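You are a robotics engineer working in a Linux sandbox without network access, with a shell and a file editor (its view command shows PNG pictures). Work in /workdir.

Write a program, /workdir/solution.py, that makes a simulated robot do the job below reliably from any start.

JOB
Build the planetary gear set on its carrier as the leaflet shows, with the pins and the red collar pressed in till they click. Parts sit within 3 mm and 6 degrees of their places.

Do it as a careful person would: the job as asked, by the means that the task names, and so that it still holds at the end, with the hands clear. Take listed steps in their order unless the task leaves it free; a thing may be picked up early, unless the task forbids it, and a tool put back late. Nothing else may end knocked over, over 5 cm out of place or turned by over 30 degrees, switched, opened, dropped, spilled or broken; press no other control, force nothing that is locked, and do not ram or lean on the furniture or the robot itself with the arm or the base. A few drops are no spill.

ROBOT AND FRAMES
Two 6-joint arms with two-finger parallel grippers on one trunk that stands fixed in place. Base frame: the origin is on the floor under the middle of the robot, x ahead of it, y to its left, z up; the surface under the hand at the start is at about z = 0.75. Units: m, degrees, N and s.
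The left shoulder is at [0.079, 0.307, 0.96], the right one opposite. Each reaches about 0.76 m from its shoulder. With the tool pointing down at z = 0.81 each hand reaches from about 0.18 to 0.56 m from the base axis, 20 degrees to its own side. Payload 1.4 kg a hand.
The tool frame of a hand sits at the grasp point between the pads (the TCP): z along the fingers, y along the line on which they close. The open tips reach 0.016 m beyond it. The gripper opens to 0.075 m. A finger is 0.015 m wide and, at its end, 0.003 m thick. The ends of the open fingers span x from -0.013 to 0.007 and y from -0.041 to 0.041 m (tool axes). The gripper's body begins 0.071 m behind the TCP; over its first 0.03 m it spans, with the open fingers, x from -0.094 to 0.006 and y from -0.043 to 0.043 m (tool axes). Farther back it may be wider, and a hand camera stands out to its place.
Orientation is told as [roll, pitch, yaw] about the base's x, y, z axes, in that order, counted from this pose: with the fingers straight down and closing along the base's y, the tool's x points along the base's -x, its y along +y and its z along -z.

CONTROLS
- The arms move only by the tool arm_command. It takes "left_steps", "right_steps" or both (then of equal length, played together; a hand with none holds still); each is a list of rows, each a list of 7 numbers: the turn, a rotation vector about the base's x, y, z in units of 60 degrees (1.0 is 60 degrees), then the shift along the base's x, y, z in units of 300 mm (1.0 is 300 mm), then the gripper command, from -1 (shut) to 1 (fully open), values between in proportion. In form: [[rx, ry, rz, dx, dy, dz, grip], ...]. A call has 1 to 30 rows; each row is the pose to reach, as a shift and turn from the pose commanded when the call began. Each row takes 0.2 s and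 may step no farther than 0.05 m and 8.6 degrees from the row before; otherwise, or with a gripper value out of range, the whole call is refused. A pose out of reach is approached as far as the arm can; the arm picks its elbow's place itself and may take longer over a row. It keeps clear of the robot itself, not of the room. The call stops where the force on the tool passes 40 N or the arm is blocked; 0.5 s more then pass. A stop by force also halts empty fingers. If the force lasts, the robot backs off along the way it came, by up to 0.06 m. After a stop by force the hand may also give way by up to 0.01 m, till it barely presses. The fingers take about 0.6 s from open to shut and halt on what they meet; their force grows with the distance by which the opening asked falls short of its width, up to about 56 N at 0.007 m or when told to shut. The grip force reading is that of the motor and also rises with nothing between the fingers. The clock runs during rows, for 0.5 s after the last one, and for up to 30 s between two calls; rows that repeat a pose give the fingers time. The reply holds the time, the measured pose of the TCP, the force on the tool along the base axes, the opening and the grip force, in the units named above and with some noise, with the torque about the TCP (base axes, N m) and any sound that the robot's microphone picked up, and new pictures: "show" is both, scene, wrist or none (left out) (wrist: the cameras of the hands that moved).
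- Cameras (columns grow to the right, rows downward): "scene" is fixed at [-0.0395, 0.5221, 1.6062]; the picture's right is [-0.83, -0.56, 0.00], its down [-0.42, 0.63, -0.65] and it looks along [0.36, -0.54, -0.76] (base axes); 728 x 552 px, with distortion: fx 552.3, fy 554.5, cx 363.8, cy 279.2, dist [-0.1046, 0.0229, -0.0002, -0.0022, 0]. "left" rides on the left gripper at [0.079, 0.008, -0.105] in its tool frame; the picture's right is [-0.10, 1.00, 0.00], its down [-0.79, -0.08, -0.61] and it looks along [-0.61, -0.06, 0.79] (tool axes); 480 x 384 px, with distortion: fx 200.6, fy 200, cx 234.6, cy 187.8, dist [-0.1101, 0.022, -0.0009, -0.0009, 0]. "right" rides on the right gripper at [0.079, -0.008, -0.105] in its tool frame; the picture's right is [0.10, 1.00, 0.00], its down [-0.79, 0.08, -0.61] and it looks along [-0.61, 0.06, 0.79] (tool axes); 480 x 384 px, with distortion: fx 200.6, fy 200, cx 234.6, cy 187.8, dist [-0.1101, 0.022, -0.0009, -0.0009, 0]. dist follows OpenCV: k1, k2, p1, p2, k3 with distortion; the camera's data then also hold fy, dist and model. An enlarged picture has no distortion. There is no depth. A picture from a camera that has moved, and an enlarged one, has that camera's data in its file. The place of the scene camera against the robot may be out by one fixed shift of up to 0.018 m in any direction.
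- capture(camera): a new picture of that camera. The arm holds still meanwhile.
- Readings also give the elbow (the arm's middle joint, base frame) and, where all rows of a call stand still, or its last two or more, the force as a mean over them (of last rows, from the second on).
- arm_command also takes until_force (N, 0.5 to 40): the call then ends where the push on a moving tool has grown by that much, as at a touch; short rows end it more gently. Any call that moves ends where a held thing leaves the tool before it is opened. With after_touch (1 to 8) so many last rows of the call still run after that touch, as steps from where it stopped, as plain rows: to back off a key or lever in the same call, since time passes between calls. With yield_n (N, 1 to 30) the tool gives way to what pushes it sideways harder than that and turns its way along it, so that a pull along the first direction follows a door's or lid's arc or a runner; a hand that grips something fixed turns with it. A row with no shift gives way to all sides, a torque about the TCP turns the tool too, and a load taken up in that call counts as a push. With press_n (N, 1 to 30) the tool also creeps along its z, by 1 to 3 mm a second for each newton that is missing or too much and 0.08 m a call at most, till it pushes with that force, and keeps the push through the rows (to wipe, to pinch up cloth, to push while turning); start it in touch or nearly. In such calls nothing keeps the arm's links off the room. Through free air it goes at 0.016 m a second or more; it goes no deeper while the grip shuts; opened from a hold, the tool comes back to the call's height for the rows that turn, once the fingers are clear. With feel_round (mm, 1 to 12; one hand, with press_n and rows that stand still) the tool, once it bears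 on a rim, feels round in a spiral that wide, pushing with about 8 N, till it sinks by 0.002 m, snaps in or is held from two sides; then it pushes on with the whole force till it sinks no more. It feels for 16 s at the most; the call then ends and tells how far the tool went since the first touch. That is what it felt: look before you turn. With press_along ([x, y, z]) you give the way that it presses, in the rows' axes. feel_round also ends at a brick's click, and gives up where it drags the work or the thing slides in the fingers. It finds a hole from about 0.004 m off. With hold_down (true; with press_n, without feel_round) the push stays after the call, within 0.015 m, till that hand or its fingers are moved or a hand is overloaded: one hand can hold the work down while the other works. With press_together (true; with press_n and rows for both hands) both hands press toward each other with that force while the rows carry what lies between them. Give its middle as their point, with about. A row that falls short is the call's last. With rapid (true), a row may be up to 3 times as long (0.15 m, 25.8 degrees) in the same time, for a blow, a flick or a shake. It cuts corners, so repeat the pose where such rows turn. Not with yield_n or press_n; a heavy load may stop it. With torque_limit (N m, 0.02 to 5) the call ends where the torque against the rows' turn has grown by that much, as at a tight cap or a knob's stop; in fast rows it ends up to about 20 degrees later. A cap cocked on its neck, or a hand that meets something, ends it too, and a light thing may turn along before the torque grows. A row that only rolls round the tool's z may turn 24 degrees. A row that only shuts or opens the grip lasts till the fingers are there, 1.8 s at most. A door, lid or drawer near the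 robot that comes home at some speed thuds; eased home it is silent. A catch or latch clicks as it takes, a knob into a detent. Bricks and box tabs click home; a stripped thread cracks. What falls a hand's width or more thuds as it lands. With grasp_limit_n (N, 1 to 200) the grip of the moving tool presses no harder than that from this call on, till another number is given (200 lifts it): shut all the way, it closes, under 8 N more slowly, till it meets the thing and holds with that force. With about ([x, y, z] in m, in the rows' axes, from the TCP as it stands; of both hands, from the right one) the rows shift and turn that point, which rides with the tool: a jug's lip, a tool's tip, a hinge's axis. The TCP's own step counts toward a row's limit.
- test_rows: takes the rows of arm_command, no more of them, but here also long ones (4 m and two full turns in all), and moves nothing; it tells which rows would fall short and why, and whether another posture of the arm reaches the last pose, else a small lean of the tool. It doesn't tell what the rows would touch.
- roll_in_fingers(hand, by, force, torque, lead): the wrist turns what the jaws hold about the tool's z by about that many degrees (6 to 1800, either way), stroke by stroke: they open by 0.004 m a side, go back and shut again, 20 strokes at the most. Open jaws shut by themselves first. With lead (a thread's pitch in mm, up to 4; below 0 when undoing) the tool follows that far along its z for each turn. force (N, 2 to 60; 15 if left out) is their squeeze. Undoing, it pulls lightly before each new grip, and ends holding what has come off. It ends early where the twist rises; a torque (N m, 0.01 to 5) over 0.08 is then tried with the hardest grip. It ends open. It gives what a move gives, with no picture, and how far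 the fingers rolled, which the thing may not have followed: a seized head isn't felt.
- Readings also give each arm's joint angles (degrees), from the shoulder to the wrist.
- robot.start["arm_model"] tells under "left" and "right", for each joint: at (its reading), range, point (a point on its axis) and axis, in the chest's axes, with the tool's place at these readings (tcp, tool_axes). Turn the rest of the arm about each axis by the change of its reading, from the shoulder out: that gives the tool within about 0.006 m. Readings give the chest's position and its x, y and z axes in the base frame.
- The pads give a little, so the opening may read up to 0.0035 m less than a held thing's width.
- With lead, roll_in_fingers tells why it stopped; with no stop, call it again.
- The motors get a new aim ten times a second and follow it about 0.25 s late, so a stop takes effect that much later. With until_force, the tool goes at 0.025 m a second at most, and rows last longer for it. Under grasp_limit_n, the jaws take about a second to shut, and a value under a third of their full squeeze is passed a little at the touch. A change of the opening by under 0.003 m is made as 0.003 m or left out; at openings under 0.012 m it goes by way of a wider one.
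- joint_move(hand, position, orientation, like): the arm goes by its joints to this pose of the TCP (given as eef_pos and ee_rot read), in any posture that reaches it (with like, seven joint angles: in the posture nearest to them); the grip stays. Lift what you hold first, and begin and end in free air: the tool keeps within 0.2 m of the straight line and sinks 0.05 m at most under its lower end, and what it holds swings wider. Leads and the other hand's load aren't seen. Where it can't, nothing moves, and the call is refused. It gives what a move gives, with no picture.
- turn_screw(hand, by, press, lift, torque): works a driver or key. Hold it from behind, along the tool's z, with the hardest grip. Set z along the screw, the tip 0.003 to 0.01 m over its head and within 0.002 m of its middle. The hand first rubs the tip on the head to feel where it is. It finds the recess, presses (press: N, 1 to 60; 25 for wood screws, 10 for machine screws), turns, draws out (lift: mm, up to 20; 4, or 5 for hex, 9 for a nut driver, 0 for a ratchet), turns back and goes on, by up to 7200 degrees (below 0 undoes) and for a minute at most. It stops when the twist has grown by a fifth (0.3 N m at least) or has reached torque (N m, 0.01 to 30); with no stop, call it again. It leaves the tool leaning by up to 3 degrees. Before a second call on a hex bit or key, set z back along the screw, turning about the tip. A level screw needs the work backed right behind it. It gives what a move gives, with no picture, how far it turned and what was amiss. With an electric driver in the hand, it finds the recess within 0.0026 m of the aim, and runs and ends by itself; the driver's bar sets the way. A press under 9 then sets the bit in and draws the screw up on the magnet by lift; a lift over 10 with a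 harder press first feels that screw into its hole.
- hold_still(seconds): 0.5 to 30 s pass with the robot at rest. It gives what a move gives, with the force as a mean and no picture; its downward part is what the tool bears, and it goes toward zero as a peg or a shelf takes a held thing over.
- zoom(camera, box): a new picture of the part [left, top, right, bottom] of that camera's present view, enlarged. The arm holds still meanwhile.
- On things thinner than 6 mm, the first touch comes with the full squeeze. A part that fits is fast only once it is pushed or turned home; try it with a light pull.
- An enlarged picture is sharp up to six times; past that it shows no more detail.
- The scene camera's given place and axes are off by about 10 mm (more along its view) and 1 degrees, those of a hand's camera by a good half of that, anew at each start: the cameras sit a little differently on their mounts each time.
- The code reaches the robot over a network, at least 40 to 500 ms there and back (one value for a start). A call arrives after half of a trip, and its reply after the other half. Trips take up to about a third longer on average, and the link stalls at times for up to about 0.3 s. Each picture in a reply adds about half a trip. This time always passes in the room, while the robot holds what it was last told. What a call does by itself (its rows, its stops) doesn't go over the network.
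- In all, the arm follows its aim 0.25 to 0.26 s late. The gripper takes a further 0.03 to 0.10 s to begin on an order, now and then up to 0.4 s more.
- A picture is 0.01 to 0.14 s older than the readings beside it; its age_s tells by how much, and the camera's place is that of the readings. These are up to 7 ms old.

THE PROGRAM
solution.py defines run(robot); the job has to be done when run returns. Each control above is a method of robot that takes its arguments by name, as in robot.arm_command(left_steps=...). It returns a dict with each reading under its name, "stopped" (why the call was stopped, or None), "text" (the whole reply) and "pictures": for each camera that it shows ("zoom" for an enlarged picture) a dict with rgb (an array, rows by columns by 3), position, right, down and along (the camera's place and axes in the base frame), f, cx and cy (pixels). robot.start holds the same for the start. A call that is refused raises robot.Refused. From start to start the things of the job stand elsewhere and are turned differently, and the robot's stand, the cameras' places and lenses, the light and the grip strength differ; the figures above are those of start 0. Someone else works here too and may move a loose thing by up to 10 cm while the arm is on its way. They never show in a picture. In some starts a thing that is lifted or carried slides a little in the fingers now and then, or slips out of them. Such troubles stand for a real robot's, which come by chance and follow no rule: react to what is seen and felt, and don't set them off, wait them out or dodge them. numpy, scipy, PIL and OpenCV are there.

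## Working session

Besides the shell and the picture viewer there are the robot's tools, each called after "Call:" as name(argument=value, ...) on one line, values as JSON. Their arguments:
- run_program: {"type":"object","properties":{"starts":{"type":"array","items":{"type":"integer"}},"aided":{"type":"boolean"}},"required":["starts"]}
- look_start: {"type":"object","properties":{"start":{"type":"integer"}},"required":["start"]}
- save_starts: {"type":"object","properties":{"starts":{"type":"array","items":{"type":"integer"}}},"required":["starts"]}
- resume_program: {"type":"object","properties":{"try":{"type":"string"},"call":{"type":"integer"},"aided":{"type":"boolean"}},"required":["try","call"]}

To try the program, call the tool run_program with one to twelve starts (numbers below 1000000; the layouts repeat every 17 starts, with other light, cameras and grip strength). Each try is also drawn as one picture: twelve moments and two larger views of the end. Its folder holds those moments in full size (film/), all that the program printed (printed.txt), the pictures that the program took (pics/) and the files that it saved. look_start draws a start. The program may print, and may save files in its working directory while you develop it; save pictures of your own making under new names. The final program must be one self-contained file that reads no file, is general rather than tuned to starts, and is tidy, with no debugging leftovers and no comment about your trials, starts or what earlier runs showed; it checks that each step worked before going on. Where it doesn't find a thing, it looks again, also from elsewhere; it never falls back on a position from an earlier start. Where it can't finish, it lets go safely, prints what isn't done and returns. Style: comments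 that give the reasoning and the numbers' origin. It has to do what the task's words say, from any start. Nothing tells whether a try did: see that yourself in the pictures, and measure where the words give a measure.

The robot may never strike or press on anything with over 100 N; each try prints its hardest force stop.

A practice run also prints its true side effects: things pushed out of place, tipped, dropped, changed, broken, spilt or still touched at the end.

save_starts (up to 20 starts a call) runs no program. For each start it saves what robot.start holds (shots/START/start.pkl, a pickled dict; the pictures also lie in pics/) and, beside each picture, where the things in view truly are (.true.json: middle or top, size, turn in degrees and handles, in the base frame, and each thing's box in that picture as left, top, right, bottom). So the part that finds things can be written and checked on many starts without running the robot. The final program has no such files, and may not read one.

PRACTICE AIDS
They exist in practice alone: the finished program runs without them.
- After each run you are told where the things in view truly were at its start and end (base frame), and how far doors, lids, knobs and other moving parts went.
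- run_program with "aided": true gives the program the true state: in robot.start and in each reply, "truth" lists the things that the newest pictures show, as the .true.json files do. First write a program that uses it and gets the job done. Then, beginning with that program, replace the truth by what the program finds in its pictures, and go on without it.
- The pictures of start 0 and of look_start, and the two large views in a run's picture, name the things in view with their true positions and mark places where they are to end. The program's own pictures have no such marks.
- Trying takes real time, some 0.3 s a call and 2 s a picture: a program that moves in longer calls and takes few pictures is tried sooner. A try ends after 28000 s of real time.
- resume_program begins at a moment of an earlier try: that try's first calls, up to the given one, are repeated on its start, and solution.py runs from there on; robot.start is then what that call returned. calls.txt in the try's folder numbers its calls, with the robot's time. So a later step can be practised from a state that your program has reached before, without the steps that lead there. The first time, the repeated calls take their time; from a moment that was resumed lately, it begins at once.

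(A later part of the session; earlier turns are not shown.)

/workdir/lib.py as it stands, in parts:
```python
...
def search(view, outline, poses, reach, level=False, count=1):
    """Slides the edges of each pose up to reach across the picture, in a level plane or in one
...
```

```bash
cd /workdir && cat src/m4_parts.py src/m5_bench.py
```

```text
# --------------------------------------------------------------------- parts
#
# Sizes are those of the set, measured in enlarged pictures. The gears have module 2.5, with 12,
# 16 and 40 teeth. A part's frame has z along its axis and its origin in the lower face; that of
# the carrier lies in the top of the disc.

DISC = 32.0                                 # top of the carrier's disc above the bench
ORBIT = 35.0                                # from the post to each pin: half of 2.5 * (12 + 16)
HOLES = ORBIT * heading(np.arange(4) * np.pi / 2)


class Shape:
    """A kind of part.

    edges(eye, up) gives its edge table, solids the cylinders (radius, from z, to z) that enclose
    it, and teeth their number with the radius and height of a circle that runs over their ends.
    hold tells what width the fingers close on, how far their pads stay short of the part's axis,
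    and how far their tips stay above its lower face. weight is in N, reckoned for steel.
    """

    def __init__(self, name, edges, solids, hold=(0, 0, 0), weight=0, teeth=None, hollow=0):
        self.name, self.edges, self.solids = name, edges, solids
        self.hold, self.weight, self.teeth, self.hollow = hold, weight, teeth, hollow
        self.radius, self.height = solids[0][0], solids[-1][2]
        self.size = max(self.radius, self.height / 2)

    def seen_from(self, eye, pose):
        return self.edges(apply(inv(pose), eye), pose[2, :3])


def carrier_edges(eye, up):
    notch, parts = 4.47 * DEG, []
    for angle in np.arange(16) * np.pi / 8:
        land = (angle + notch + 0.01, angle + np.pi / 8 - notch - 0.01)
        parts += [arc(63.6, 0, 5, LIGHT, span=land),
                  arc(60, 0, 3, LIGHT, span=(angle - notch + 0.015, angle + notch - 0.015))]
        for side in (-1, 1):
            out = heading(angle + side * notch)
            parts.append(segment(60.6 * out, 63 * out, 2, side * np.cross(out, Z), LIGHT))
    flat = np.vstack(parts + [arc(7, 0, 20, -LIGHT, hole) for hole in HOLES])
    return np.vstack([flat[~behind_cylinder(flat[:, :3], eye, 9, 0.5, 36)],
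                      arc(4.8, 35.1, 24, LIGHT), flanks(8, 3, 22, 10, eye, EITHER),
                      flanks(6, 28, 33, 3, eye, EITHER)])


def pin_edges(eye, up):
    """The light comes from above: it shows a standing pin's end, and a lying pin's upper side."""
    profile = [(5, 0), (6, 1), (6, 34.5), (4.5, 36)]
    socket = arc(2, 36, 12 * (unit(eye - 36 * Z)[2] > 0.5), -LIGHT)
    if abs(up[2]) > 0.7:
        face = arc(*profile[-1 if up[2] > 0 else 0], 24, LIGHT)
        edges = silhouette(profile, 24, eye, EITHER)
        return np.vstack([edges[abs(edges[:, 2] - face[0, 2]) > 0.1], face, socket])
    sides = flanks(6, 2, 34, 12, eye, LIGHT)
    edges = [sides[sides[:, 6:9] @ up > -0.85], socket]     # the underside is lost in its shadow
    for (radius, z), out in zip(profile, (-Z, -Z, Z, Z)):
        facing = unit(eye - z * Z) @ out
        # The rim of an end shows until the chamfer hides it; that of the chamfer shows as a step
        # only from along the pin.
        if facing > -0.5 if radius < 6 else abs(facing) > 0.75 or facing <= -0.5:
            rim = arc(radius, z, 32, LIGHT)
            rim = rim[(rim[:, 6:9] @ up > 0.2) & (rim[:, 6:9] @ unit(eye * [1, 1, 0]) > 0.2)]
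            beyond = unit(out - 0.7 * np.sign(facing) * rim[:, 6:9])
            edges.append(edge_rows(rim[:, :3], rim[:, 3:6], beyond, LIGHT))
    return np.vstack(edges)


def socket_end(view, pose):
    """Which end of a pin has the socket that the leaflet shows on top: 1 for the upper end of this
    pose, -1 for the other, 0 if this view doesn't tell. The plain end varies in grey by under 3 %,
    the other by over 9 %, except from straight ahead, where the socket's wall doesn't show."""
    facing = unit(view.eye - apply(pose, 18 * Z)) @ pose[:3, 2]
    face = np.vstack([arc(radius, 36 * (facing > 0), 16, LIGHT) for radius in (0.8, 1.5, 2.6)])
    grey = np.log(view.sample(view.pixels(apply(pose, face[:, :3]))).mean(-1) + 20)
    dbg.log('socket', facing, grey.std())  #D
    plain = grey.std() < 0.04 and abs(facing) < 0.95
    return np.sign(facing) * (abs(facing) > 0.5) * (-1 if plain else grey.std() > 0.08)


def bearing_edges(eye, up):
    return np.vstack([arc(16.5, 4, 48, LIGHT), bore(8.3, 4, 0.4, 28, eye)])


def sun_edges(eye, up):
    root = arc(17.1, 16.5, 48, LIGHT)
    return np.vstack([root[~behind_cylinder(root[:, :3], eye, 13, 17, 22)],
                      arc(9.9, 22, 32, WARM), arc(8.15, 22, 32, -LIGHT)])


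def pinion_edges(eye, up):
    return np.vstack([arc(11.9, 20, 48, LIGHT), arc(8.2, 20, 32, WARM), bore(6.15, 20, 1, 32, eye)])


def ring_edges(eye, up):
    return np.vstack([arc(58.7, 20, 100, EITHER), arc(53, 20, 100, -LIGHT)])


def star_edges(eye, up):
    parts = [arc(13.6, 5, 32, -LIGHT)]
    for k, hole in enumerate(HOLES):
        angle = k * np.pi / 2
        parts += [arc(6.6, 5, 16, -LIGHT, hole),
                  arc(11, 5, 14, LIGHT, hole, (angle - np.pi / 2, angle + np.pi / 2))]
    return np.vstack(parts)


def collar_edges(eye, up):
    edges = silhouette([(16.6, 0), (18.1, 1.5), (18.1, 10.5), (16.6, 12)], 56, eye, RED)
    if unit(eye)[2] < 0.8:                  # seen this flat, the top glares white
        edges[edges[:, 2] > 10.4, 9:] = EITHER
    return edges


CARRIER = Shape('carrier', carrier_edges, [(64, -DISC, 0), (8, 0, 26), (6, 26, 35)])
PIN = Shape('pin', pin_edges, [(6, 0, 36)], (12, 1.5, 16), 0.3)
BEARING = Shape('bearing', bearing_edges, [(16.5, 0, 4)], (33, 0, -1.5), 0.2)
SUN = Shape('centre gear', sun_edges, [(22, 0, 16.5), (12.4, 16.5, 22)], (43, 4, 4), 1.4,
            teeth=(16, 18.7, 16.2))
PINION = Shape('pinion', pinion_edges, [(16.5, 0, 20)], (32, 4, 7), 0.8, teeth=(12, 13.5, 19.5))
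RING = Shape('ring gear', ring_edges, [(59, 0, 20)], (13, 10, 6), 4.6,
             teeth=(40, 51.5, 19.5), hollow=47.5)
STAR = Shape('star plate', star_edges, [(46, 0, 5)], (42.5, 0, -1), 1.0)
COLLAR = Shape('collar', collar_edges, [(18, 0, 12)], (36, 2, 2), 0.3)


class Part:
    def __init__(self, shape, pose):
        self.shape, self.pose = shape, pose
        self.seat = None                    # its place on the carrier, once it is in it
        self.studied_by = None              # the side whose camera has had a close look at it
        self.doubts = 0                     # close looks in a row that left something open
        self.moves = 0                      # how often it has been put down on the bench
        self.failures = []                  # tool poses in which a grasp has failed
        self.barred = []                    # tool poses in which the robot is in its own way

    @property
    def middle(self):
        return apply(self.pose, self.shape.height / 2 * Z)

    @property
    def stands(self):
        return self.pose[2, 2] > 0.8

    @property
    def lies(self):
        return abs(self.pose[2, 2]) < 0.6

    def flipped(self):
        return self.pose @ shift(self.shape.height * Z) @ spin(0, np.pi)

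    def rims(self):
        """For each solid, points round its two ends."""
        return [apply(self.pose, np.vstack([arc(radius, z, 24, EITHER)[:, :3] for z in ends]))
                for radius, *ends in self.shape.solids]

    def hides(self, points, eye):
        back = inv(self.pose)
        points, eye = apply(back, points), apply(back, eye)
        hidden = np.any([behind_cylinder(points, eye, radius + 0.6, low + 0.5, high - 0.5)
                         for radius, low, high in self.shape.solids], 0)
        ray = eye - points
        shares = ((np.array([0, self.shape.height]) - points[:, 2:]) / ray[:, 2:]).clip(0)
        crossings = points[:, None] + shares[..., None] * ray[:, None]
        return hidden & (norm(crossings[..., :2]).max(1) >= self.shape.hollow)


def finger_edges(gap):
    """The outline of the fingertips as the hand's own camera sees it, in tool axes."""
    parts = []
    for side in (-1, 1):
        corners = np.array([(4.7, 6.4, -4), (4.7, 3.2, 14), (4.7, 2.1, 16), (4.7, 0.5, 16),
                            (3.2, 0, 16), (-5, 0, 16), (-8.3, 0, 14), (-19, 0, 2)])
        corners[:, 1] = side * (corners[:, 1] + gap / 2 + 0.4)
        parts += [segment(a, b, count, out, EITHER) for a, b, count, out in
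                  zip(corners[::2], corners[1::2], (10, 3, 8, 10), (side * Y, Z, Z, unit(Z - X)))]
    return np.vstack(parts)


def hand_hull(opening, camera):
    """Points on the outside of a hand, in tool axes: fingers, body, wrist and camera."""
    depth = np.r_[16:-9:-6, -16:-72:-11]
    stations = [-71, -39, -24, -4, 16]
    back = np.interp(depth, stations, [-94, -75, -50, -26, -6])
    thick = np.interp(depth, stations, [20, 20, 14, 7, 3])
    points = [(x, side * (opening / 2 + y), z)
              for z, x_back, y_out in zip(depth, back, thick)
              for x in np.linspace(x_back, 6, int((6 - x_back) / (7 if z > -9 else 14)) + 2)
              for y in (0, y_out * (1 if x > -30 else 0.4)) for side in (-1, 1)]
    points += [(x, y, z) for x in np.linspace(-94, 6, 6) for y in np.linspace(-48, 48, 6)
               for z in (-71, -101)]
    points += [(-44 + 45 * np.cos(a), 45 * np.sin(a), z)
               for a in np.arange(8) * np.pi / 4 for z in (-135, -175, -215, -255)]
    cube = np.stack(np.meshgrid(*[[-14, 0, 14]] * 3), -1).reshape(-1, 3)
    return np.vstack([points, apply(camera, cube - 8 * Z)])


# --------------------------------------------------------------------- bench

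# Front, half width and top of the plate that the arms stand on, from where the robot stops short.
PLATE = np.array([168.0, 440.0, 846.0])
LOW, TRAY = 22.0, 6.0                       # height of racks and loose things; of the tray's plate
UNSEEN = 90.0                               # height allowed for where no picture reaches
TALL, SLOPE = 290.0, 2.3                    # the leaflet's stand: its height, and rise over run


def off_plate(points):
    return (abs(points) - PLATE).max(-1)


def behind_plate(points, eye):
    """Which points on the bench the robot's plate hides from an eye above it."""
    share = (PLATE[2] - points[..., 2:]) / np.maximum(eye[..., 2:] - points[..., 2:], 1)
    crossing = points + share.clip(0, 1) * (eye - points)
    return ((np.minimum(crossing[..., 0], points[..., 0] + 25) < PLATE[0])
            & (abs(crossing[..., 1]) < PLATE[1]))


def disc(radius):
    return cv2.getStructuringElement(cv2.MORPH_ELLIPSE, (2 * radius + 1,) * 2)


def regions(view):
    """Splits a picture at its edges. Gives a picture of how blue each pixel is, and for each large
    region its mask and how mottled it is; both in logarithms, which exposure leaves alone."""
    log = np.log(cv2.GaussianBlur(view.rgb, (0, 0), 1.3) + 20)
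    slope = norm(np.dstack([cv2.Sobel(log, -1, 1, 0), cv2.Sobel(log, -1, 0, 1)])) / 8
    labels, _ = ndimage.label(ndimage.binary_opening(slope < 0.04, iterations=2))
    core = labels * (ndimage.distance_transform_edt(labels > 0) > 8)
    grey = log.mean(-1)
    band = abs(cv2.GaussianBlur(grey, (0, 0), 2) - cv2.GaussianBlur(grey, (0, 0), 4))
    large = np.flatnonzero(np.bincount(core.ravel())[1:] > 400) + 1
    return log[..., 2] - log[..., 0], [(labels == k, np.median(band[core == k])) for k in large]


class Bench:
    """The parts that are known, and a map of the heights of everything else."""
    CELL = 2.0

    def __init__(self):
        x, y = np.meshgrid(np.arange(-100, 1000, self.CELL), np.arange(-720, 780, self.CELL),
                           indexing='ij')
        self.spots = np.dstack([x, y, np.full_like(x, TABLE)])
        self.parts = []
        # Until the bench has been seen, all of it counts as crowded, and its back as tall.
        self.clutter = np.clip((x - 490) * SLOPE, 70, TALL).astype(np.float32)
        self.back = self.clutter > 70
        self.bare = np.zeros(x.shape, bool)
        self.paper = np.zeros(x.shape, bool)
        self.seen = np.zeros(x.shape, bool)

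    def of_kind(self, shape):
        return [part for part in self.parts if part.shape is shape]

    def cells(self, points):
        index = np.rint((points[..., :2] - self.spots[0, 0, :2]) / self.CELL).astype(int)
        return tuple(np.moveaxis(index.clip(0, np.array(self.bare.shape) - 1), -1, 0))

    def footprint(self, points):
        mask = np.zeros(self.bare.shape, np.uint8)
        corners = np.stack(self.cells(points)[::-1], -1).astype(np.int32)
        return cv2.fillConvexPoly(mask, cv2.convexHull(corners), 1) > 0

    def take_in(self, views):
        """Marks what the pictures of one camera show as bare mat and as paper. The mat is mottled
        (0.0035 and more) and paper is not (under 0.002); floor and wood are mottled too, but
        less blue by 0.2 and more."""
        split = [regions(view) for view in views]
        tint = np.percentile(np.concatenate([blue[mask] for blue, found in split
                                             for mask, mottle in found if mottle > 0.0028]), 85)
        for view, (blue, found) in zip(views, split):
            kinds = np.ones(blue.shape, np.uint8)
            for mask, mottle in found:
                if mottle < 0.0022 and view.rgb[mask].mean() > 90:
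                    kinds[mask] = 2
                elif mottle > 0.0028 and abs(np.median(blue[mask]) - tint) < 0.09:
                    kinds[mask & (abs(blue - tint) < 0.17)] = 3
            pixels = view.pixels(self.spots).astype(np.float32)
            kinds = cv2.remap(kinds, pixels, None, cv2.INTER_NEAREST)
            self.seen |= kinds > 0
            self.paper |= kinds == 2
            self.bare |= kinds == 3

    def map_clutter(self):
        """Whatever no picture shows as bare, and is no known part, stands on the bench. Sheets of
        paper, which stand behind the work, lean back from their near edge."""
        taken = ~self.bare
        for part in self.parts:
            if part.shape not in (BEARING, STAR):       # these two lie on a tray, which stays
                mask = self.footprint(np.vstack(part.rims())).astype(np.uint8)
                taken &= cv2.dilate(mask, disc(5)) == 0
        taken = cv2.morphologyEx(taken.astype(np.uint8), cv2.MORPH_OPEN, disc(3))
        taken = (cv2.dilate(taken, disc(7)) > 0) & ~self.bare   # a part may lie against a rack
        sheets = self.paper & taken & (self.spots[..., 0] > self.of_kind(CARRIER)[0].middle[0])
        sheets = cv2.morphologyEx(sheets.astype(np.uint8), cv2.MORPH_CLOSE, disc(6))
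        sheets = cv2.morphologyEx(sheets, cv2.MORPH_OPEN, disc(12))
        sheets = cv2.morphologyEx(sheets, cv2.MORPH_CLOSE, np.ones((1, 75), np.uint8))  # drawings
        sheets = (cv2.dilate(sheets, disc(7)) > 0) & taken
        sheets |= ~self.seen & self.back
        sheets = ndimage.binary_propagation(sheets, np.outer([0, 1, 1], [0, 1, 0]), taken)
        # The near edge is taken over a width of 120 mm, since a stand's sides are upright.
        behind = np.cumsum(ndimage.maximum_filter1d(sheets, 61), 0) * self.CELL
        self.clutter = np.where(sheets, (behind * SLOPE).clip(LOW, TALL), taken * LOW)
        self.clutter[~self.seen] = self.clutter[~self.seen].clip(UNSEEN)
        self.clutter = self.clutter.astype(np.float32)
        for part in self.parts:
            if part.shape in (BEARING, STAR):
                near = norm(self.spots - part.middle) < part.shape.radius + 45
                self.clutter[near & (self.clutter == LOW)] = TRAY

    def rails(self, part):
        """The way that the two rails under the bearing run, if this is the bearing and on the tray:
        across the line to the star plate. They are as long as the bearing is wide."""
        if part.shape is BEARING and part.middle[2] > TABLE + TRAY - 1:
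            for star in self.of_kind(STAR):
                return unit(np.cross(Z, star.middle - part.middle))
        return np.zeros(3)

    def relief(self, without=(), margin=2):
        """A function that tells how far points are above whatever lies within margin of them."""
        height = self.clutter + np.float32(TABLE)
        for part in self.parts:
            if part not in without:
                for rim in part.rims():
                    mask = self.footprint(rim)
                    height[mask] = np.maximum(height[mask], rim[:, 2].max())
        height = cv2.dilate(height, disc(int(margin / self.CELL)))
        return lambda points: points[..., 2] - height[self.cells(points)]

    def crowding(self, part):
        """A function that gives, for sets of points, the cost of being in or close to anything but
        this part. Shadows make things look up to 18 mm wider on the map, so a set that only
        reaches into the outskirts of one may well be free."""
        bare, *grown = (self.relief([part], margin) for margin in (0, 2, 6, 12))
        inland = ndimage.distance_transform_edt(bare(self.spots) < -1) * self.CELL

        def cost(points):
            sunk = [(-above(points) - 2).clip(0) for above in grown]
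            deep = np.minimum(inland[self.cells(points)], 1.5 * sunk[0])
            return np.max([deep, *sunk], -1).T @ [3, 1, 0.2, 0.06]
        return cost

    def hidden(self, view, points, without):
        hidden = view.behind_fingers(points) | behind_plate(points, view.eye)
        hidden |= ~view.inside(view.pixels(points))
        for part in self.parts:
            if part not in without and len(points) and norm(part.middle - points[0]) < 220:
                hidden |= part.hides(points, view.eye)
        return hidden

    def outline(self, view, shape, without=()):
        """A function that gives the edges of a shape which this view would show at a pose."""
        def visible(pose):
            edges = shape.seen_from(view.eye, pose)
            return edges[~self.hidden(view, apply(pose, edges[:, :3]), without)]
        return visible

    def teeth(self, view, shape, pose, without=()):
        """Gives how clearly a gear's teeth show, from 0 to 1, and its pose turned so that one of
        them points along x. Their ends are brighter than the gaps, which makes a wave."""
        count, radius, z = shape.teeth
        angle = np.arange(count * 8) * np.pi / (4 * count)
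        points = apply(pose, radius * heading(angle) + z * Z)
        grey = np.log(view.sample(view.pixels(points)).mean(-1) + 20)
        wave = grey - ndimage.uniform_filter1d(grey, 8, mode='wrap')
        wave *= ~ndimage.maximum_filter1d(self.hidden(view, points, without), 8, mode='wrap')
        phase = wave @ np.exp(1j * count * angle)
        clarity = abs(phase) / np.sqrt((wave @ wave + 0.05) * max(np.count_nonzero(wave), 32) / 2)
        return clarity, pose @ spin(2, np.angle(phase) / count)
```

```bash
cd /workdir && ls runs | tail -15 && cat > o28.py <<'E'
import glob,re,sys,collections
import numpy as np
d=collections.defaultdict(list)
for f in sorted(glob.glob('runs/0[23]*/printed.txt')):
    run=f.split('/')[1]
    if int(run[:3])<26: continue
    name=None
    for l in open(f):
        m=re.search(r'PICK (\w+) ([a-z ]+?) [\[\(-]',l)
        if m: name=m.group(2)
        m=re.search(r'gripped ([\d.]+)',l)
        if m and name: d[name].append(float(m.group(1)))
for k,v in d.items(): print(k,len(v),np.round(np.sort(v),1).tolist())
E
python3 o28.py; cat dbg.py
```

```text
030_start0
030_start1
030_start10
030_start12
030_start13
030_start19
030_start20
030_start28
030_start32
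030_start4
030_start7
030_start9
031_start0
031_start12
031_start19
import pickle,numpy as np,cv2,time,glob,os,re,traceback
G={};P=None;LAST=None
def fmt(a):
    if isinstance(a,np.ndarray): return '['+' '.join('%.1f'%x for x in a.ravel())+']'
    if isinstance(a,(float,np.floating)): return '%.2f'%a
    return str(a)
def log(*a):
    with open('log.txt','a') as f: f.write('%4d '%(P.n if P else 0)+' '.join(map(fmt,a))+'\n')
def d6(A,B):
    c=G['change'](A,B);c[3:]*=57.3;return c
def tp(T):
    return np.r_[T[:3,3],np.degrees(np.arctan2(-T[0,1],T[1,1])),np.degrees(np.arcsin(-T[2,0])),np.degrees(np.arcsin(T[2,1]))]
class Proxy:
    def __init__(s,robot): s.r=robot;s.n=0;s.start=robot.start;s.Refused=robot.Refused;s.last=robot.start;s.truth=None;s.ln=None
    def __getattr__(s,name):
        f=getattr(s.r,name)
        def call(**k):
            s.n+=1;r=f(**k)
            if 'time_s' in r: s.last=r;s.ln=s.n
            if r.get('truth'): s.truth=r['truth']
            if r.get('stopped'): log('STOPPED',re.sub(r'stopped in row|; the commanded.*','',r['stopped']))
            for l in r.get('text','').split('\n'):
                if re.search('sound|click|thud|heard|left the|short|slip',l,re.I): log('TEXT',l[:200])
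            return r
        return call
def truth(near,r=30):
    if not P.truth: return ''
    t=min(P.truth,key=lambda t:np.linalg.norm(np.array(t['centre'])*1000-near))
    return '%s %s yaw %s tilt %s'%(t['name'],fmt(np.array(t['centre'])*1000),t.get('yaw'),t.get('tilt'))
def show(tag,view,*fits):
    s=1.5;im=cv2.resize(view.lens['rgb'][...,::-1],None,fx=s,fy=s,interpolation=cv2.INTER_CUBIC)
    for f in fits:
        if f is None or not len(f.edges): continue
        for a,u in zip(f.agree,(view.pixels(G['apply'](f.pose,f.edges[:,:3]))+.5)*s-.5):
            if abs(u).max()<1e4: cv2.circle(im,(int(u[0]*16),int(u[1]*16)),17,(0,255,0) if a>.3 else (0,0,255),-1,cv2.LINE_AA,4)
    if not os.path.exists('maps.pkl') and JOB[0].carrier: pickle.dump(state(JOB[0]),open('maps.pkl','wb'))
    cv2.putText(im,'%d %s'%(P.n,tag),(4,22),0,.8,(0,255,255),2);os.makedirs('d',exist_ok=True)
    cv2.imwrite('d/%04d_%s.jpg'%(P.n,tag.replace(' ','_')),im,[cv2.IMWRITE_JPEG_QUALITY,90])
    pickle.dump((view.hand.side,view.q,view.gap,view.lens,view.target,{**state(JOB[0],False),'truth':P.truth}),open('d/%04d.pkl'%P.n,'wb'))
JOB=[None]
HK=('errors','q','aim','lead','opening','gap','in_hand')
def state(job,maps=True):
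    b=job.bench;parts=[{**vars(p),'shape':p.shape.name} for p in b.parts]
    return dict(parts=parts,maps={k:getattr(b,k) for k in('clutter','bare','paper','seen')} if maps else {},
        hands=[{**{k:np.copy(v) if isinstance(v,np.ndarray) else v for k,v in vars(h).items() if k not in('robot','chain','bench','lens','held')},'held':b.parts.index(h.held) if h.held in b.parts else None} for h in job.hands])
def restore(job,S,G):
    sh={v.name:v for v in G.values() if isinstance(v,G['Shape'])};b=job.bench;b.parts=[]
    for d in S['parts']:
        p=G['Part'](sh[d['shape']],d['pose']);vars(p).update({k:v for k,v in d.items() if k!='shape'});b.parts.append(p)
    vars(b).update(S['maps'])
    for h,d in zip(job.hands,S['hands']):
        vars(h).update(d);h.held=None if d['held'] is None else b.parts[d['held']]
        if h.held is None: h.in_hand=np.eye(4)
    job.carrier=b.parts[0] if b.parts else None
def key(r): return '%.1f'%r['time_s']
def check(tag):
    if P.ln!=P.n or tag!='survey': return
    pickle.dump(dict(n=P.n,start=P.start,**state(JOB[0])),open('ck_%04d_t%s_%s.pkl'%(P.n,key(P.last),tag.replace(' ','_')),'wb'));log('CHECKPOINT',tag,key(P.last))
def begin(robot,job):
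    global P
    P=robot;JOB[0]=job;pickle.dump(P.start,open('start.pkl','wb'))
def surveyed():
    job=JOB[0]
    log('found',[len(job.bench.of_kind(s)) for s in G['SET']],job.carrier.pose[:3,3])
    for h in job.hands: log(h.errors*np.r_[[57.3]*6,[1]*6,[57.3]*3,1,1,1])
    pickle.dump(dict(n=P.n,start=P.start,**state(job)),open('ck_survey.pkl','wb'))
def attach(g): G.update(g)
def rec(*a):
    with open('rec.pkl','ab') as f: pickle.dump((P.n,)+a,f)
def skip(name): return os.path.exists('/workdir/skip') and name in open('/workdir/skip').read().split(',')
```

```bash
cd /workdir && cat src/m6_worker.py src/m7_survey.py
```

```text
# ------------------------------------------------------ moving over the bench

ASLANT = unit(Z + 0.62 * heading(np.arange(12) * np.pi / 6))    # sides that show heights


def grid(*axes):
    """All combinations of the values, as one flat array for each axis."""
    return [values.ravel() for values in np.meshgrid(*axes, indexing='ij')]


class Worker(Hand):
    """A hand that knows the bench and what it is holding."""

    def __init__(self, robot, side, bench):
        super().__init__(robot, side)
        self.bench = bench
        self.outward = np.sign(self.chain.base[1])

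    def bearing(self, point):
        return np.arctan2(*(point - self.chain.base)[1::-1])

    def hull(self, opening=None):
        points = hand_hull(self.gap if opening is None else opening, self.mount())
        if self.held:
            points = np.vstack([points, *Part(self.held.shape, self.in_hand).rims()])
        return points

    def raised(self, q, height):
        """Joint angles with the tool lifted to this height, as nearly as the arm can."""
        T = self.tool(q)
        q = self.joints(shift(max(0, height - T[2, 3]) * Z) @ T)
        low = self.chain.low + 2 * DEG
        low[2] = 16 * DEG
        return np.clip(q, low, self.chain.high - 2 * DEG)

    def travel(self, goal):
        """Goes to a pose by the joints, over everything in the way but no higher than need be,
        so that a part that is lost hasn't far to fall."""
        above, hull = self.bench.relief([self.held], margin=10), self.hull()
        ends = np.array([self.q, self.joints(goal)])
        lowest, best = self.tool(ends)[:, 2, 3].min(), None
        for height in lowest + np.r_[0:100:10, 100:301:25]:
            first, last = (self.raised(q, height) for q in ends)
            across = np.linspace(first, last, int(abs(last - first).max() / (2 * DEG)) + 2)
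            points = apply(self.tool(across), hull)
            room = min(above(points).min(), off_plate(points).min() - 20)
            if best is None or room > best[0] + 1:
                best = room, across
            if room >= 10:
                break
        self.lead = np.zeros(6)
        self.follow([*best[1][::3], best[1][-1], ends[1]])
        dbg.log('   travel', self.side, dbg.d6(goal, self.tool()), self.force)  #D
        # Friction alone leaves the arm up to 12 mm off its goal, or reads as several newtons.
        astray = norm(change(goal, self.tool())[:3]) > 12
        if self.stopped or (astray and norm(self.force + self.load * Z) > 8):
            near = norm((self.bench.spots - place_of(self.tool()))[..., :2]) < 130
            self.bench.clutter[near & (self.bench.clutter >= LOW)] += 40    # taller than thought
            raise Trouble('the %s hand met something on its way' % self.side)
        if astray or abs(self.q - ends[1]).max() > 2 * DEG:
            self.aim = self.command_for(self.q)     # the robot's command was not the one meant
            self.follow([ends[1]])

    def reaches(self, goal):
        """Asks the robot whether, with the fingers as they are, it gets there clear of itself. The
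        command may have to lead the tool by some millimetres, which is allowed for."""
        q = self.joints(shift([-3, 0, -5]) @ goal)
        path = [*np.linspace(self.raised(self.q, 950), self.raised(q, 950), 6), q]
        return 'would meet' not in self.robot.test_rows(**self.rows(path))['text']

    def park(self):
        goal = tool_pose([270, 430 * self.outward, 970], 30 * DEG * self.outward, 15 * DEG)
        if norm(place_of(goal) - place_of(self.tool())) > 40:
            self.travel(goal)

    def viewpoints(self, point, distance, sides=(Z,)):
        """Free poses from which the camera sees a point ahead of the fingers; first those that
        are near, and that look from one of these sides."""
        yaw, lean, side, stretch = grid(np.arange(-120, 121, 20) * DEG, np.arange(-10, 56, 8) * DEG,
                                        [-0.4, 0, 0.4], [1, 1.25, 1.6, 2])
        T = tool_pose(np.zeros(3), yaw + self.bearing(point), lean)
        # 0.45 up in the picture is midway between its upper border and the fingertips.
        ray = unit(np.c_[side, np.full_like(side, -0.45), np.ones_like(side)])
        seen = apply(self.mount(), ray * (distance * stretch)[:, None])
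        T[:, :3, 3] = point - np.einsum('nij,nj->ni', T[:, :3, :3], seen)
        eye = place_of(T @ self.mount())
        usable = (self.leeway(T) > 4 * DEG) & ~behind_plate(point - 15 * X, eye - 40 * X)
        T, eye, stretch, side = T[usable], eye[usable], stretch[usable], side[usable]
        above = self.bench.relief([self.held], margin=16)
        sight = point + np.linspace(0.25, 1, 8)[:, None] * (eye - point)[:, None]
        points = apply(T, self.hull())
        free = (above(points).min(1) > 20) & (off_plate(points).min(1) > 35)
        askew = np.arccos((unit(eye - point) @ np.transpose(sides)).max(1).clip(max=1))
        cost = (askew / (22 * DEG)) ** 2 + 5 * np.log(stretch)
        cost += abs(side) + norm(self.joints(T) - self.q) / 2 + 10 * (above(sight).min(1) < -10)
        return T[free][np.argsort(cost[free])]

    def face(self, point, distance, choice=0, sides=(Z,)):
        """Goes to where a point is seen well, if there is such a place. A higher choice looks
        from another side."""
        poses = self.viewpoints(point, distance, sides)[:60]
        if len(poses):
            self.travel(spread_out(poses, self.joints(poses), choice + 1)[-1])
        return len(poses) > 0

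    def inspect(self, point, radius, distance, choice=0, sides=(Z,)):
        return self.look(point, radius) if self.face(point, distance, choice, sides) else None


def spread_out(things, places, count):
    """The first thing, and then each time the one farthest from those already chosen."""
    chosen = [0]
    while len(chosen) < count:
        chosen.append(norm(places[:, None] - places[chosen]).min(1).argmax())
    return things[chosen]


# ------------------------------------------------------- survey and calibration

# How many of each there are, in the order in which they are told apart: the later ones have
# plain outlines that pieces of the earlier ones share.
SET = {RING: 1, STAR: 1, SUN: 1, COLLAR: 1, PINION: 4, BEARING: 1, PIN: 4}
TIPS = 12 * Z                               # the point between the fingertips, in tool axes


def on_bench(place, yaw=0.0, height=0.0):
    return upright([place[0], place[1], TABLE + height], yaw)


def resting_poses(shape, place):
    """The ways in which a part lies at a place when it is left alone."""
    if shape is PIN:
        lying = shift(6 * Z) @ spin(1, np.pi / 2) @ shift(-18 * Z)
        return [on_bench(place, yaw) @ lying for yaw in np.arange(0, 180, 12) * DEG]
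    if shape is STAR:
        return [on_bench(place, yaw, 9) for yaw in np.arange(0, 90, 6) * DEG]
    return [on_bench(place, 0, 9 if shape is BEARING else 0)]


def standing_poses(shape, place):
    return [on_bench(place)]


def poses_on_disc(shape, place):
    poses = resting_poses(shape, place)
    return shift((DISC - 9 * (shape in (BEARING, STAR))) * Z) @ poses


def resting_belief(shape, reach):
    """Thin parts lie on rails, or aslant beside one; the others flat on the bench."""
    if shape in (BEARING, STAR):
        return belief_of([reach, reach, 6], 12)
    return belief_of([reach, reach, 2], [1.5, 1.5, 12])


def examine(bench, view, shape, pose, belief, without=(), prior=None):
    """Fits a shape near a pose; None unless the picture bears it out."""
    fit = refine(view, bench.outline(view, shape, without), pose, belief, prior)
    dbg.LAST = fit  #D
    fit.share = fit.agree.sum() / len(shape.seen_from(view.eye, fit.pose))
    fit.toothed = False
    if shape.teeth:
        clarity, turned = bench.teeth(view, shape, fit.pose, without)
        if clarity > 0.48:                  # gears give over 0.53, things like them under 0.42
            fit.toothed, fit.pose = True, turned
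    # The ring is dark on a dark mat, so it is known mainly by its teeth.
    needed = 0.25 if shape is RING else 0.5
    return fit if fit.support > needed and fit.share > needed / 2 else None


def locate(bench, view, part, poses, reach, belief):
    """Finds a known part within reach of one of these poses, of which the first is expected."""
    found = search(view, bench.outline(view, part.shape, [part]), poses, reach, count=3)
    fits = [examine(bench, view, part.shape, pose, belief, [part], poses[0]) for _, pose in found]
    return max(filter(None, fits), key=lambda fit: fit.share, default=None)


def discover(bench, shape, views, poses_at=resting_poses, least=0.6, missed=()):
    """Adds the parts of this kind that the pictures show and that are not known yet. Real ones
    show over 0.8 of their edges, corners of other things up to 0.7; each look in vain that was
    taken at a place counts against it."""
    fits = []
    for view in views:
        found = search(view, lambda pose: shape.seen_from(view.eye, pose),
                       poses_at(shape, view.target), 170, level=True, count=SET[shape] + 1)
        for score, pose in found:
            if score > (0.25 if shape.teeth else 0.5 if shape is STAR else 0.68):
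                fit = examine(bench, view, shape, pose, resting_belief(shape, 5), bench.parts)
                if fit and (fit.toothed or not shape.teeth):
                    middle = Part(shape, fit.pose).middle
                    fit.merit = (0.9 + fit.share / 10 if fit.toothed else fit.share) - 0.15 * sum(
                        norm(place - middle) < 10 for place in missed)
                    fits.append(fit)
    for fit in sorted(fits, key=lambda fit: -fit.merit):
        part = Part(shape, fit.pose)
        known = any(norm((other.middle - part.middle)[:2]) < max(other.shape.radius, 10) + 2
                    for other in bench.parts if other.shape is not CARRIER)
        # Only what lies on the carrier's disc is that high, and nothing fits far under it.
        out = min(norm((other.middle - part.middle)[:2]) for other in bench.of_kind(CARRIER))
        possible = out < 64 if part.middle[2] > TABLE + DISC - 5 else out > 55
        possible &= bench.clutter[bench.cells(part.middle)] < 3 * LOW or bench.bare[
            norm(bench.spots - part.middle) < shape.radius + 20].any()      # else it is a drawing
        if possible and not known and fit.merit > least and len(bench.of_kind(shape)) < SET[shape]:
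            bench.parts.append(part)


def sweep(hand, offset=0):
    """Overlapping pictures of this hand's half of the bench, as far as either arm reaches."""
    views = []
    rows = (70, 230, 390) if hand.outward > 0 else (-90, -240, -390)
    for k, y in enumerate(rows):
        for x in (260, 410, 560, 710)[::(-1) ** k]:
            view = hand.inspect(np.array([x - offset, y + offset, TABLE + 10]), 120, 300)
            if view:
                views.append(view)
    hand.park()
    return views


def find_carrier(bench, view, place, reach, yaws):
    outline = bench.outline(view, CARRIER, bench.parts)
    poses = [on_bench(place, yaw, DISC) for yaw in yaws]
    fits = [refine(view, outline, pose, belief_of(30, 6), reaches=(10, 6, 4, 3, 2, 2))
            for score, pose in search(view, outline, poses, reach, level=True) if score > 0.2]
    return fits[0] if fits and fits[0].support > 0.6 and len(fits[0].edges) > 120 else None


def find_fingers(hand):
    """Takes a picture of the open fingers. Gives where the point between their tips is in the
    camera's axes, or None if they don't stand out. Their gap tells the distance."""
    view = hand.look(apply(hand.tool(), TIPS), 50)
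    edges = finger_edges(view.gap)
    ray = unit(apply(view.tool, TIPS) - view.eye)
    poses = shift(np.arange(-28, 29, 4)[:, None] * ray) @ view.tool
    for _, pose in search(view, lambda pose: edges, poses, 14):
        fit = refine(view, lambda pose: edges, pose, belief_of(10, 0.3))
        dbg.log('fingers', hand.side, fit.support, apply(inv(view.tool) @ fit.pose, TIPS) - TIPS)  #D
        return apply(fit.seen, TIPS) if fit.support > 0.6 else None


def calibrate(hands, fits, tips, carrier):
    """Sets the hands' errors and the carrier's place so that all pictures show it there, level,
    and show the fingertips where they are."""
    # Likely sizes of the errors, from the task's description of arms and cameras.
    likely = np.r_[[0.7 * DEG] * 3, [3 * DEG] * 3, [10] * 3, [9] * 3, [0.5 * DEG] * 3, [0.3] * 3]
    noise = np.r_[[0.5] * 3, [0.2 * DEG] * 3]

    def misses(x):
        pose, out = on_bench(x[:2], x[2] * DEG, DISC), [x[3:]]
        for hand, errors in zip(hands, x[3:].reshape(len(hands), -1) * likely):
            own = [fit for fit in fits if fit.view.hand is hand]
            cameras = hand.camera(np.reshape([fit.view.q for fit in own], (-1, 6)), errors)
            out += [change(pose, camera @ fit.seen) / noise for camera, fit in zip(cameras, own)]
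            out += [(apply(hand.mount(errors), seen) - TIPS) / 0.4 for seen in tips[hand.side]]
        return np.concatenate(out)

    start = np.concatenate([carrier.pose[:2, 3], [yaw_of(carrier.pose) / DEG]]
                           + [hand.errors / likely for hand in hands])
    result = least_squares(misses, start, loss='soft_l1', f_scale=2, max_nfev=25)
    carrier.pose = on_bench(result.x[:2], result.x[2] * DEG, DISC)
    for hand, errors in zip(hands, result.x[3:].reshape(len(hands), -1) * likely):
        hand.errors = errors


def set_up(hands, bench, carrier):
    """Each hand looks at the carrier from well spread postures and is calibrated on it."""
    fits, tips = [], {hand.side: [] for hand in hands}
    for hand in hands:
        poses = hand.viewpoints(place_of(carrier.pose), 220)
        poses = poses[:max(12, len(poses) * 2 // 3)]
        for k, pose in enumerate(spread_out(poses, hand.joints(poses), 8)):
            hand.travel(pose)
            seen = find_fingers(hand) if len(tips[hand.side]) < 4 else None
            if seen is not None:
                tips[hand.side].append(seen)
            view = hand.look(place_of(carrier.pose), 85 if k else 105)
            yaws = yaw_of(carrier.pose) + np.arange(-8, 9, 4) * DEG
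            fit = find_carrier(bench, view, place_of(carrier.pose), 50, yaws)
            if fit:
                fits.append(fit)
                if k in (0, 3):
                    calibrate(hands, fits, tips, carrier)
        calibrate(hands, fits, tips, carrier)
        hand.park()


def survey(hands, bench, offset):
    """Finds the carrier, calibrates the hands on it and then finds the parts. Gives the carrier."""
    bench.parts.clear()
    for hand in hands:
        hand.park()
    views = [view for hand in hands for view in sweep(hand, offset)]
    fits = [find_carrier(bench, view, view.target, 130, np.arange(-45, 45, 7.5) * DEG)
            for view in views if abs(view.target[1]) < 260]
    fits = [fit for fit in fits if fit]
    if not fits:
        raise Trouble('the carrier was not found')
    best = max(fits, key=lambda fit: fit.agree.sum()).pose
    carrier = Part(CARRIER, on_bench(place_of(best), yaw_of(best), DISC))
    bench.parts.append(carrier)
    set_up(hands, bench, carrier)
    for view in views:
        view.refresh()
    for hand in hands:
        bench.take_in([view for view in views if view.hand is hand])
    bench.map_clutter()
    for shape in SET:
        discover(bench, shape, views)
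    bench.map_clutter()
    return carrier
```

```bash
cd /workdir && sed -i 's#printed.txt#log.txt#' o28.py && python3 o28.py; ls runs/030_start0 | head -20; grep -n "class View" -A62 src/m3_vision.py
```

```text
pin 235 [0.0, 10.2, 10.2, 10.2, 10.3, 10.3, 10.3, 10.3, 10.3, 10.3, 10.3, 10.4, 10.4, 10.4, 10.4, 10.4, 10.4, 10.4, 10.4, 10.4, 10.4, 10.4, 10.4, 10.4, 10.4, 10.4, 10.4, 10.4, 10.4, 10.4, 10.4, 10.4, 10.4, 10.4, 10.4, 10.4, 10.4, 10.4, 10.4, 10.4, 10.4, 10.4, 10.4, 10.4, 10.4, 10.4, 10.4, 10.4, 10.4, 10.4, 10.4, 10.4, 10.4, 10.4, 10.4, 10.4, 10.5, 10.5, 10.5, 10.5, 10.5, 10.5, 10.5, 10.5, 10.5, 10.5, 10.5, 10.5, 10.5, 10.5, 10.5, 10.5, 10.5, 10.5, 10.5, 10.5, 10.5, 10.5, 10.5, 10.5, 10.5, 10.5, 10.5, 10.5, 10.5, 10.5, 10.5, 10.5, 10.5, 10.5, 10.5, 10.5, 10.5, 10.5, 10.5, 10.5, 10.5, 10.5, 10.5, 10.5, 10.5, 10.5, 10.5, 10.6, 10.6, 10.6, 10.6, 10.6, 10.6, 10.6, 10.6, 10.6, 10.6, 10.6, 10.6, 10.6, 10.6, 10.6, 10.6, 10.6, 10.6, 10.6, 10.6, 10.6, 10.6, 10.6, 10.6, 10.6, 10.6, 10.6, 10.6, 10.6, 10.6, 10.6, 10.6, 10.7, 10.7, 10.7, 10.7, 10.7, 10.7, 10.7, 10.7, 10.7, 10.7, 10.7, 10.7, 10.7, 10.7, 10.7, 10.7, 10.7, 10.7, 10.7, 10.7, 10.7, 10.7, 10.7, 10.7, 10.7, 10.7, 10.7, 10.7, 10.7, 10.7, 10.7, 10.7, 10.7, 10.8, 10.8, 10.8, 10.8, 10.8, 10.8, 10.8, 10.8, 10.8, 10.8, 10.8, 10.8, 10.8, 10.8, 10.8, 10.9, 10.9, 10.9, 10.9, 10.9, 10.9, 10.9, 10.9, 10.9, 10.9, 10.9, 34.6, 34.7, 34.7, 34.7, 34.7, 34.7, 34.7, 34.7, 34.7, 34.7, 34.7, 34.7, 34.8, 34.8, 34.8, 34.8, 34.8, 34.8, 34.8, 34.8, 34.8, 34.8, 34.8, 34.8, 34.8, 34.8, 34.8, 34.8, 34.8, 34.8, 34.9, 34.9, 35.0, 35.0, 35.0, 35.0, 35.0, 35.0, 35.1, 35.1, 35.2]
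bearing 21 [0.0, 0.0, 30.6, 31.1, 31.1, 31.1, 31.2, 31.2, 31.2, 31.2, 31.3, 31.3, 31.6, 31.7, 31.8, 32.0, 35.5, 39.8, 40.0, 40.3, 42.1]
centre gear 13 [42.2, 42.3, 42.3, 42.5, 42.5, 42.6, 42.6, 42.6, 42.6, 42.6, 42.7, 42.9, 42.9]
pinion 76 [31.5, 31.8, 31.8, 31.8, 31.8, 31.9, 31.9, 31.9, 31.9, 31.9, 31.9, 31.9, 31.9, 31.9, 31.9, 31.9, 32.0, 32.0, 32.0, 32.0, 32.0, 32.0, 32.0, 32.0, 32.0, 32.0, 32.0, 32.0, 32.0, 32.0, 32.0, 32.0, 32.1, 32.2, 32.2, 32.2, 32.2, 32.2, 32.2, 32.2, 32.2, 32.2, 32.2, 32.2, 32.2, 32.2, 32.2, 32.2, 32.2, 32.2, 32.2, 32.2, 32.2, 32.2, 32.2, 32.2, 32.2, 32.2, 32.2, 32.2, 32.2, 32.2, 32.3, 32.3, 32.3, 32.3, 32.3, 32.4, 32.4, 32.4, 32.4, 32.4, 32.4, 32.4, 32.4, 32.5]
ring gear 14 [10.3, 10.3, 10.3, 10.3, 10.4, 10.4, 10.4, 10.4, 10.5, 10.5, 10.7, 10.8, 10.9, 10.9]
star plate 26 [0.0, 0.0, 0.0, 0.0, 41.6, 41.7, 41.7, 41.7, 41.8, 41.8, 41.8, 41.8, 41.8, 41.8, 44.2, 44.4, 44.5, 44.5, 44.7, 44.8, 44.9, 44.9, 45.2, 45.6, 46.0, 46.4]
collar 13 [34.2, 34.3, 34.3, 34.3, 34.4, 34.6, 34.7, 34.7, 34.7, 34.7, 34.7, 34.7, 34.8]
calls.txt
ck_survey.pkl
d
film
film.png
log.txt
maps.pkl
pics
printed.txt
solution.py
start.pkl
28:class View:
29-    """A picture of a hand's camera. Its pose follows that hand's present calibration."""
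30-
31-    def __init__(self, picture, hand, target):
32-        self.lens, self.hand, self.target = picture, hand, target
33-        self.q, self.gap = hand.q.copy(), hand.gap
34-        self.rgb = cv2.GaussianBlur(picture['rgb'].astype(np.float32), (0, 0), 0.7)
35-        self.refresh()
36-
37-    def refresh(self):
38-        self.tool = self.hand.tool(self.q)
39-        self.pose = self.hand.camera(self.q)
40-        self.eye, self.to_camera = place_of(self.pose), inv(self.pose)
41-
42-    def pixels(self, points):
43-        return project(self.lens, apply(self.to_camera, points))
44-
45-    def inside(self, pixels, border=3):
46-        size = np.array(self.rgb.shape[1::-1])
47-        return ((pixels >= border) & (pixels < size - border)).all(-1)
48-
49-    def behind_fingers(self, points, margin=1.0):
50-        """Which points a finger hides. Each is a wedge, bounded by five planes in tool axes."""
51-        points, eye = apply(inv(self.tool), points), place_of(self.hand.mount())
52-        hidden = False
53-        for side in (-1, 1):
54-            normals = np.array([X, Z, [-1, 0, 1.1], -side * Y, [0, side, 0.28]])
55-            offsets = np.array([6.5, 16, 24, -self.gap / 2, self.gap / 2 + 7.5]) + margin
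56-            slack, rate = offsets - points @ normals.T, (eye - points) @ normals.T
57-            hit = slack / np.where(abs(rate) < 1e-9, 1e-9, rate)
58-            enter = np.where(rate < 0, hit, 0).max(-1).clip(0)
59-            hidden = hidden | (enter < np.where(rate >= 0, hit, 1).min(-1).clip(max=1))
60-        return hidden
61-
62-    def sample(self, pixels):
63-        grid = pixels.astype(np.float32).reshape(len(pixels), -1, 2)
64-        colours = cv2.remap(self.rgb, grid, None, cv2.INTER_LINEAR, borderMode=cv2.BORDER_REPLICATE)
65-        return colours.reshape(pixels.shape[:-1] + (3,))
66-
67-
68-def edge_rows(points, along, outward, colour):
69-    return np.hstack([np.broadcast_to(part, points.shape)
70-                      for part in (points, along, outward, colour)])
71-
72-
73-def arc(radius, z, count, colour, centre=(0, 0), span=(0, 2 * np.pi)):
74-    angle = span[0] + (np.arange(count) + 0.5) / count * (span[1] - span[0])
75-    return edge_rows(radius * heading(angle) + [centre[0], centre[1], z],
76-                     heading(angle + np.pi / 2), heading(angle), colour)
77-
78-
79-def segment(a, b, count, outward, colour):
80-    a, b = np.array(a, float), np.array(b, float)
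81-    share = (np.arange(count)[:, None] + 0.5) / count
82-    return edge_rows(a + share * (b - a), unit(b - a), outward, colour)
83-
84-
85-def flanks(radius, low, high, count, eye, colour):
86-    """The two outlines of a cylinder round the z axis."""
87-    bearing = np.arctan2(eye[1], eye[0])
88-    half = np.arccos(min(1, radius / max(norm(eye[:2]), 1e-6)))
89-    count = int(count * norm(unit(eye)[:2]) + 0.5)
90-    return np.vstack([segment(radius * out + low * Z, radius * out + high * Z, count, out, colour)
```

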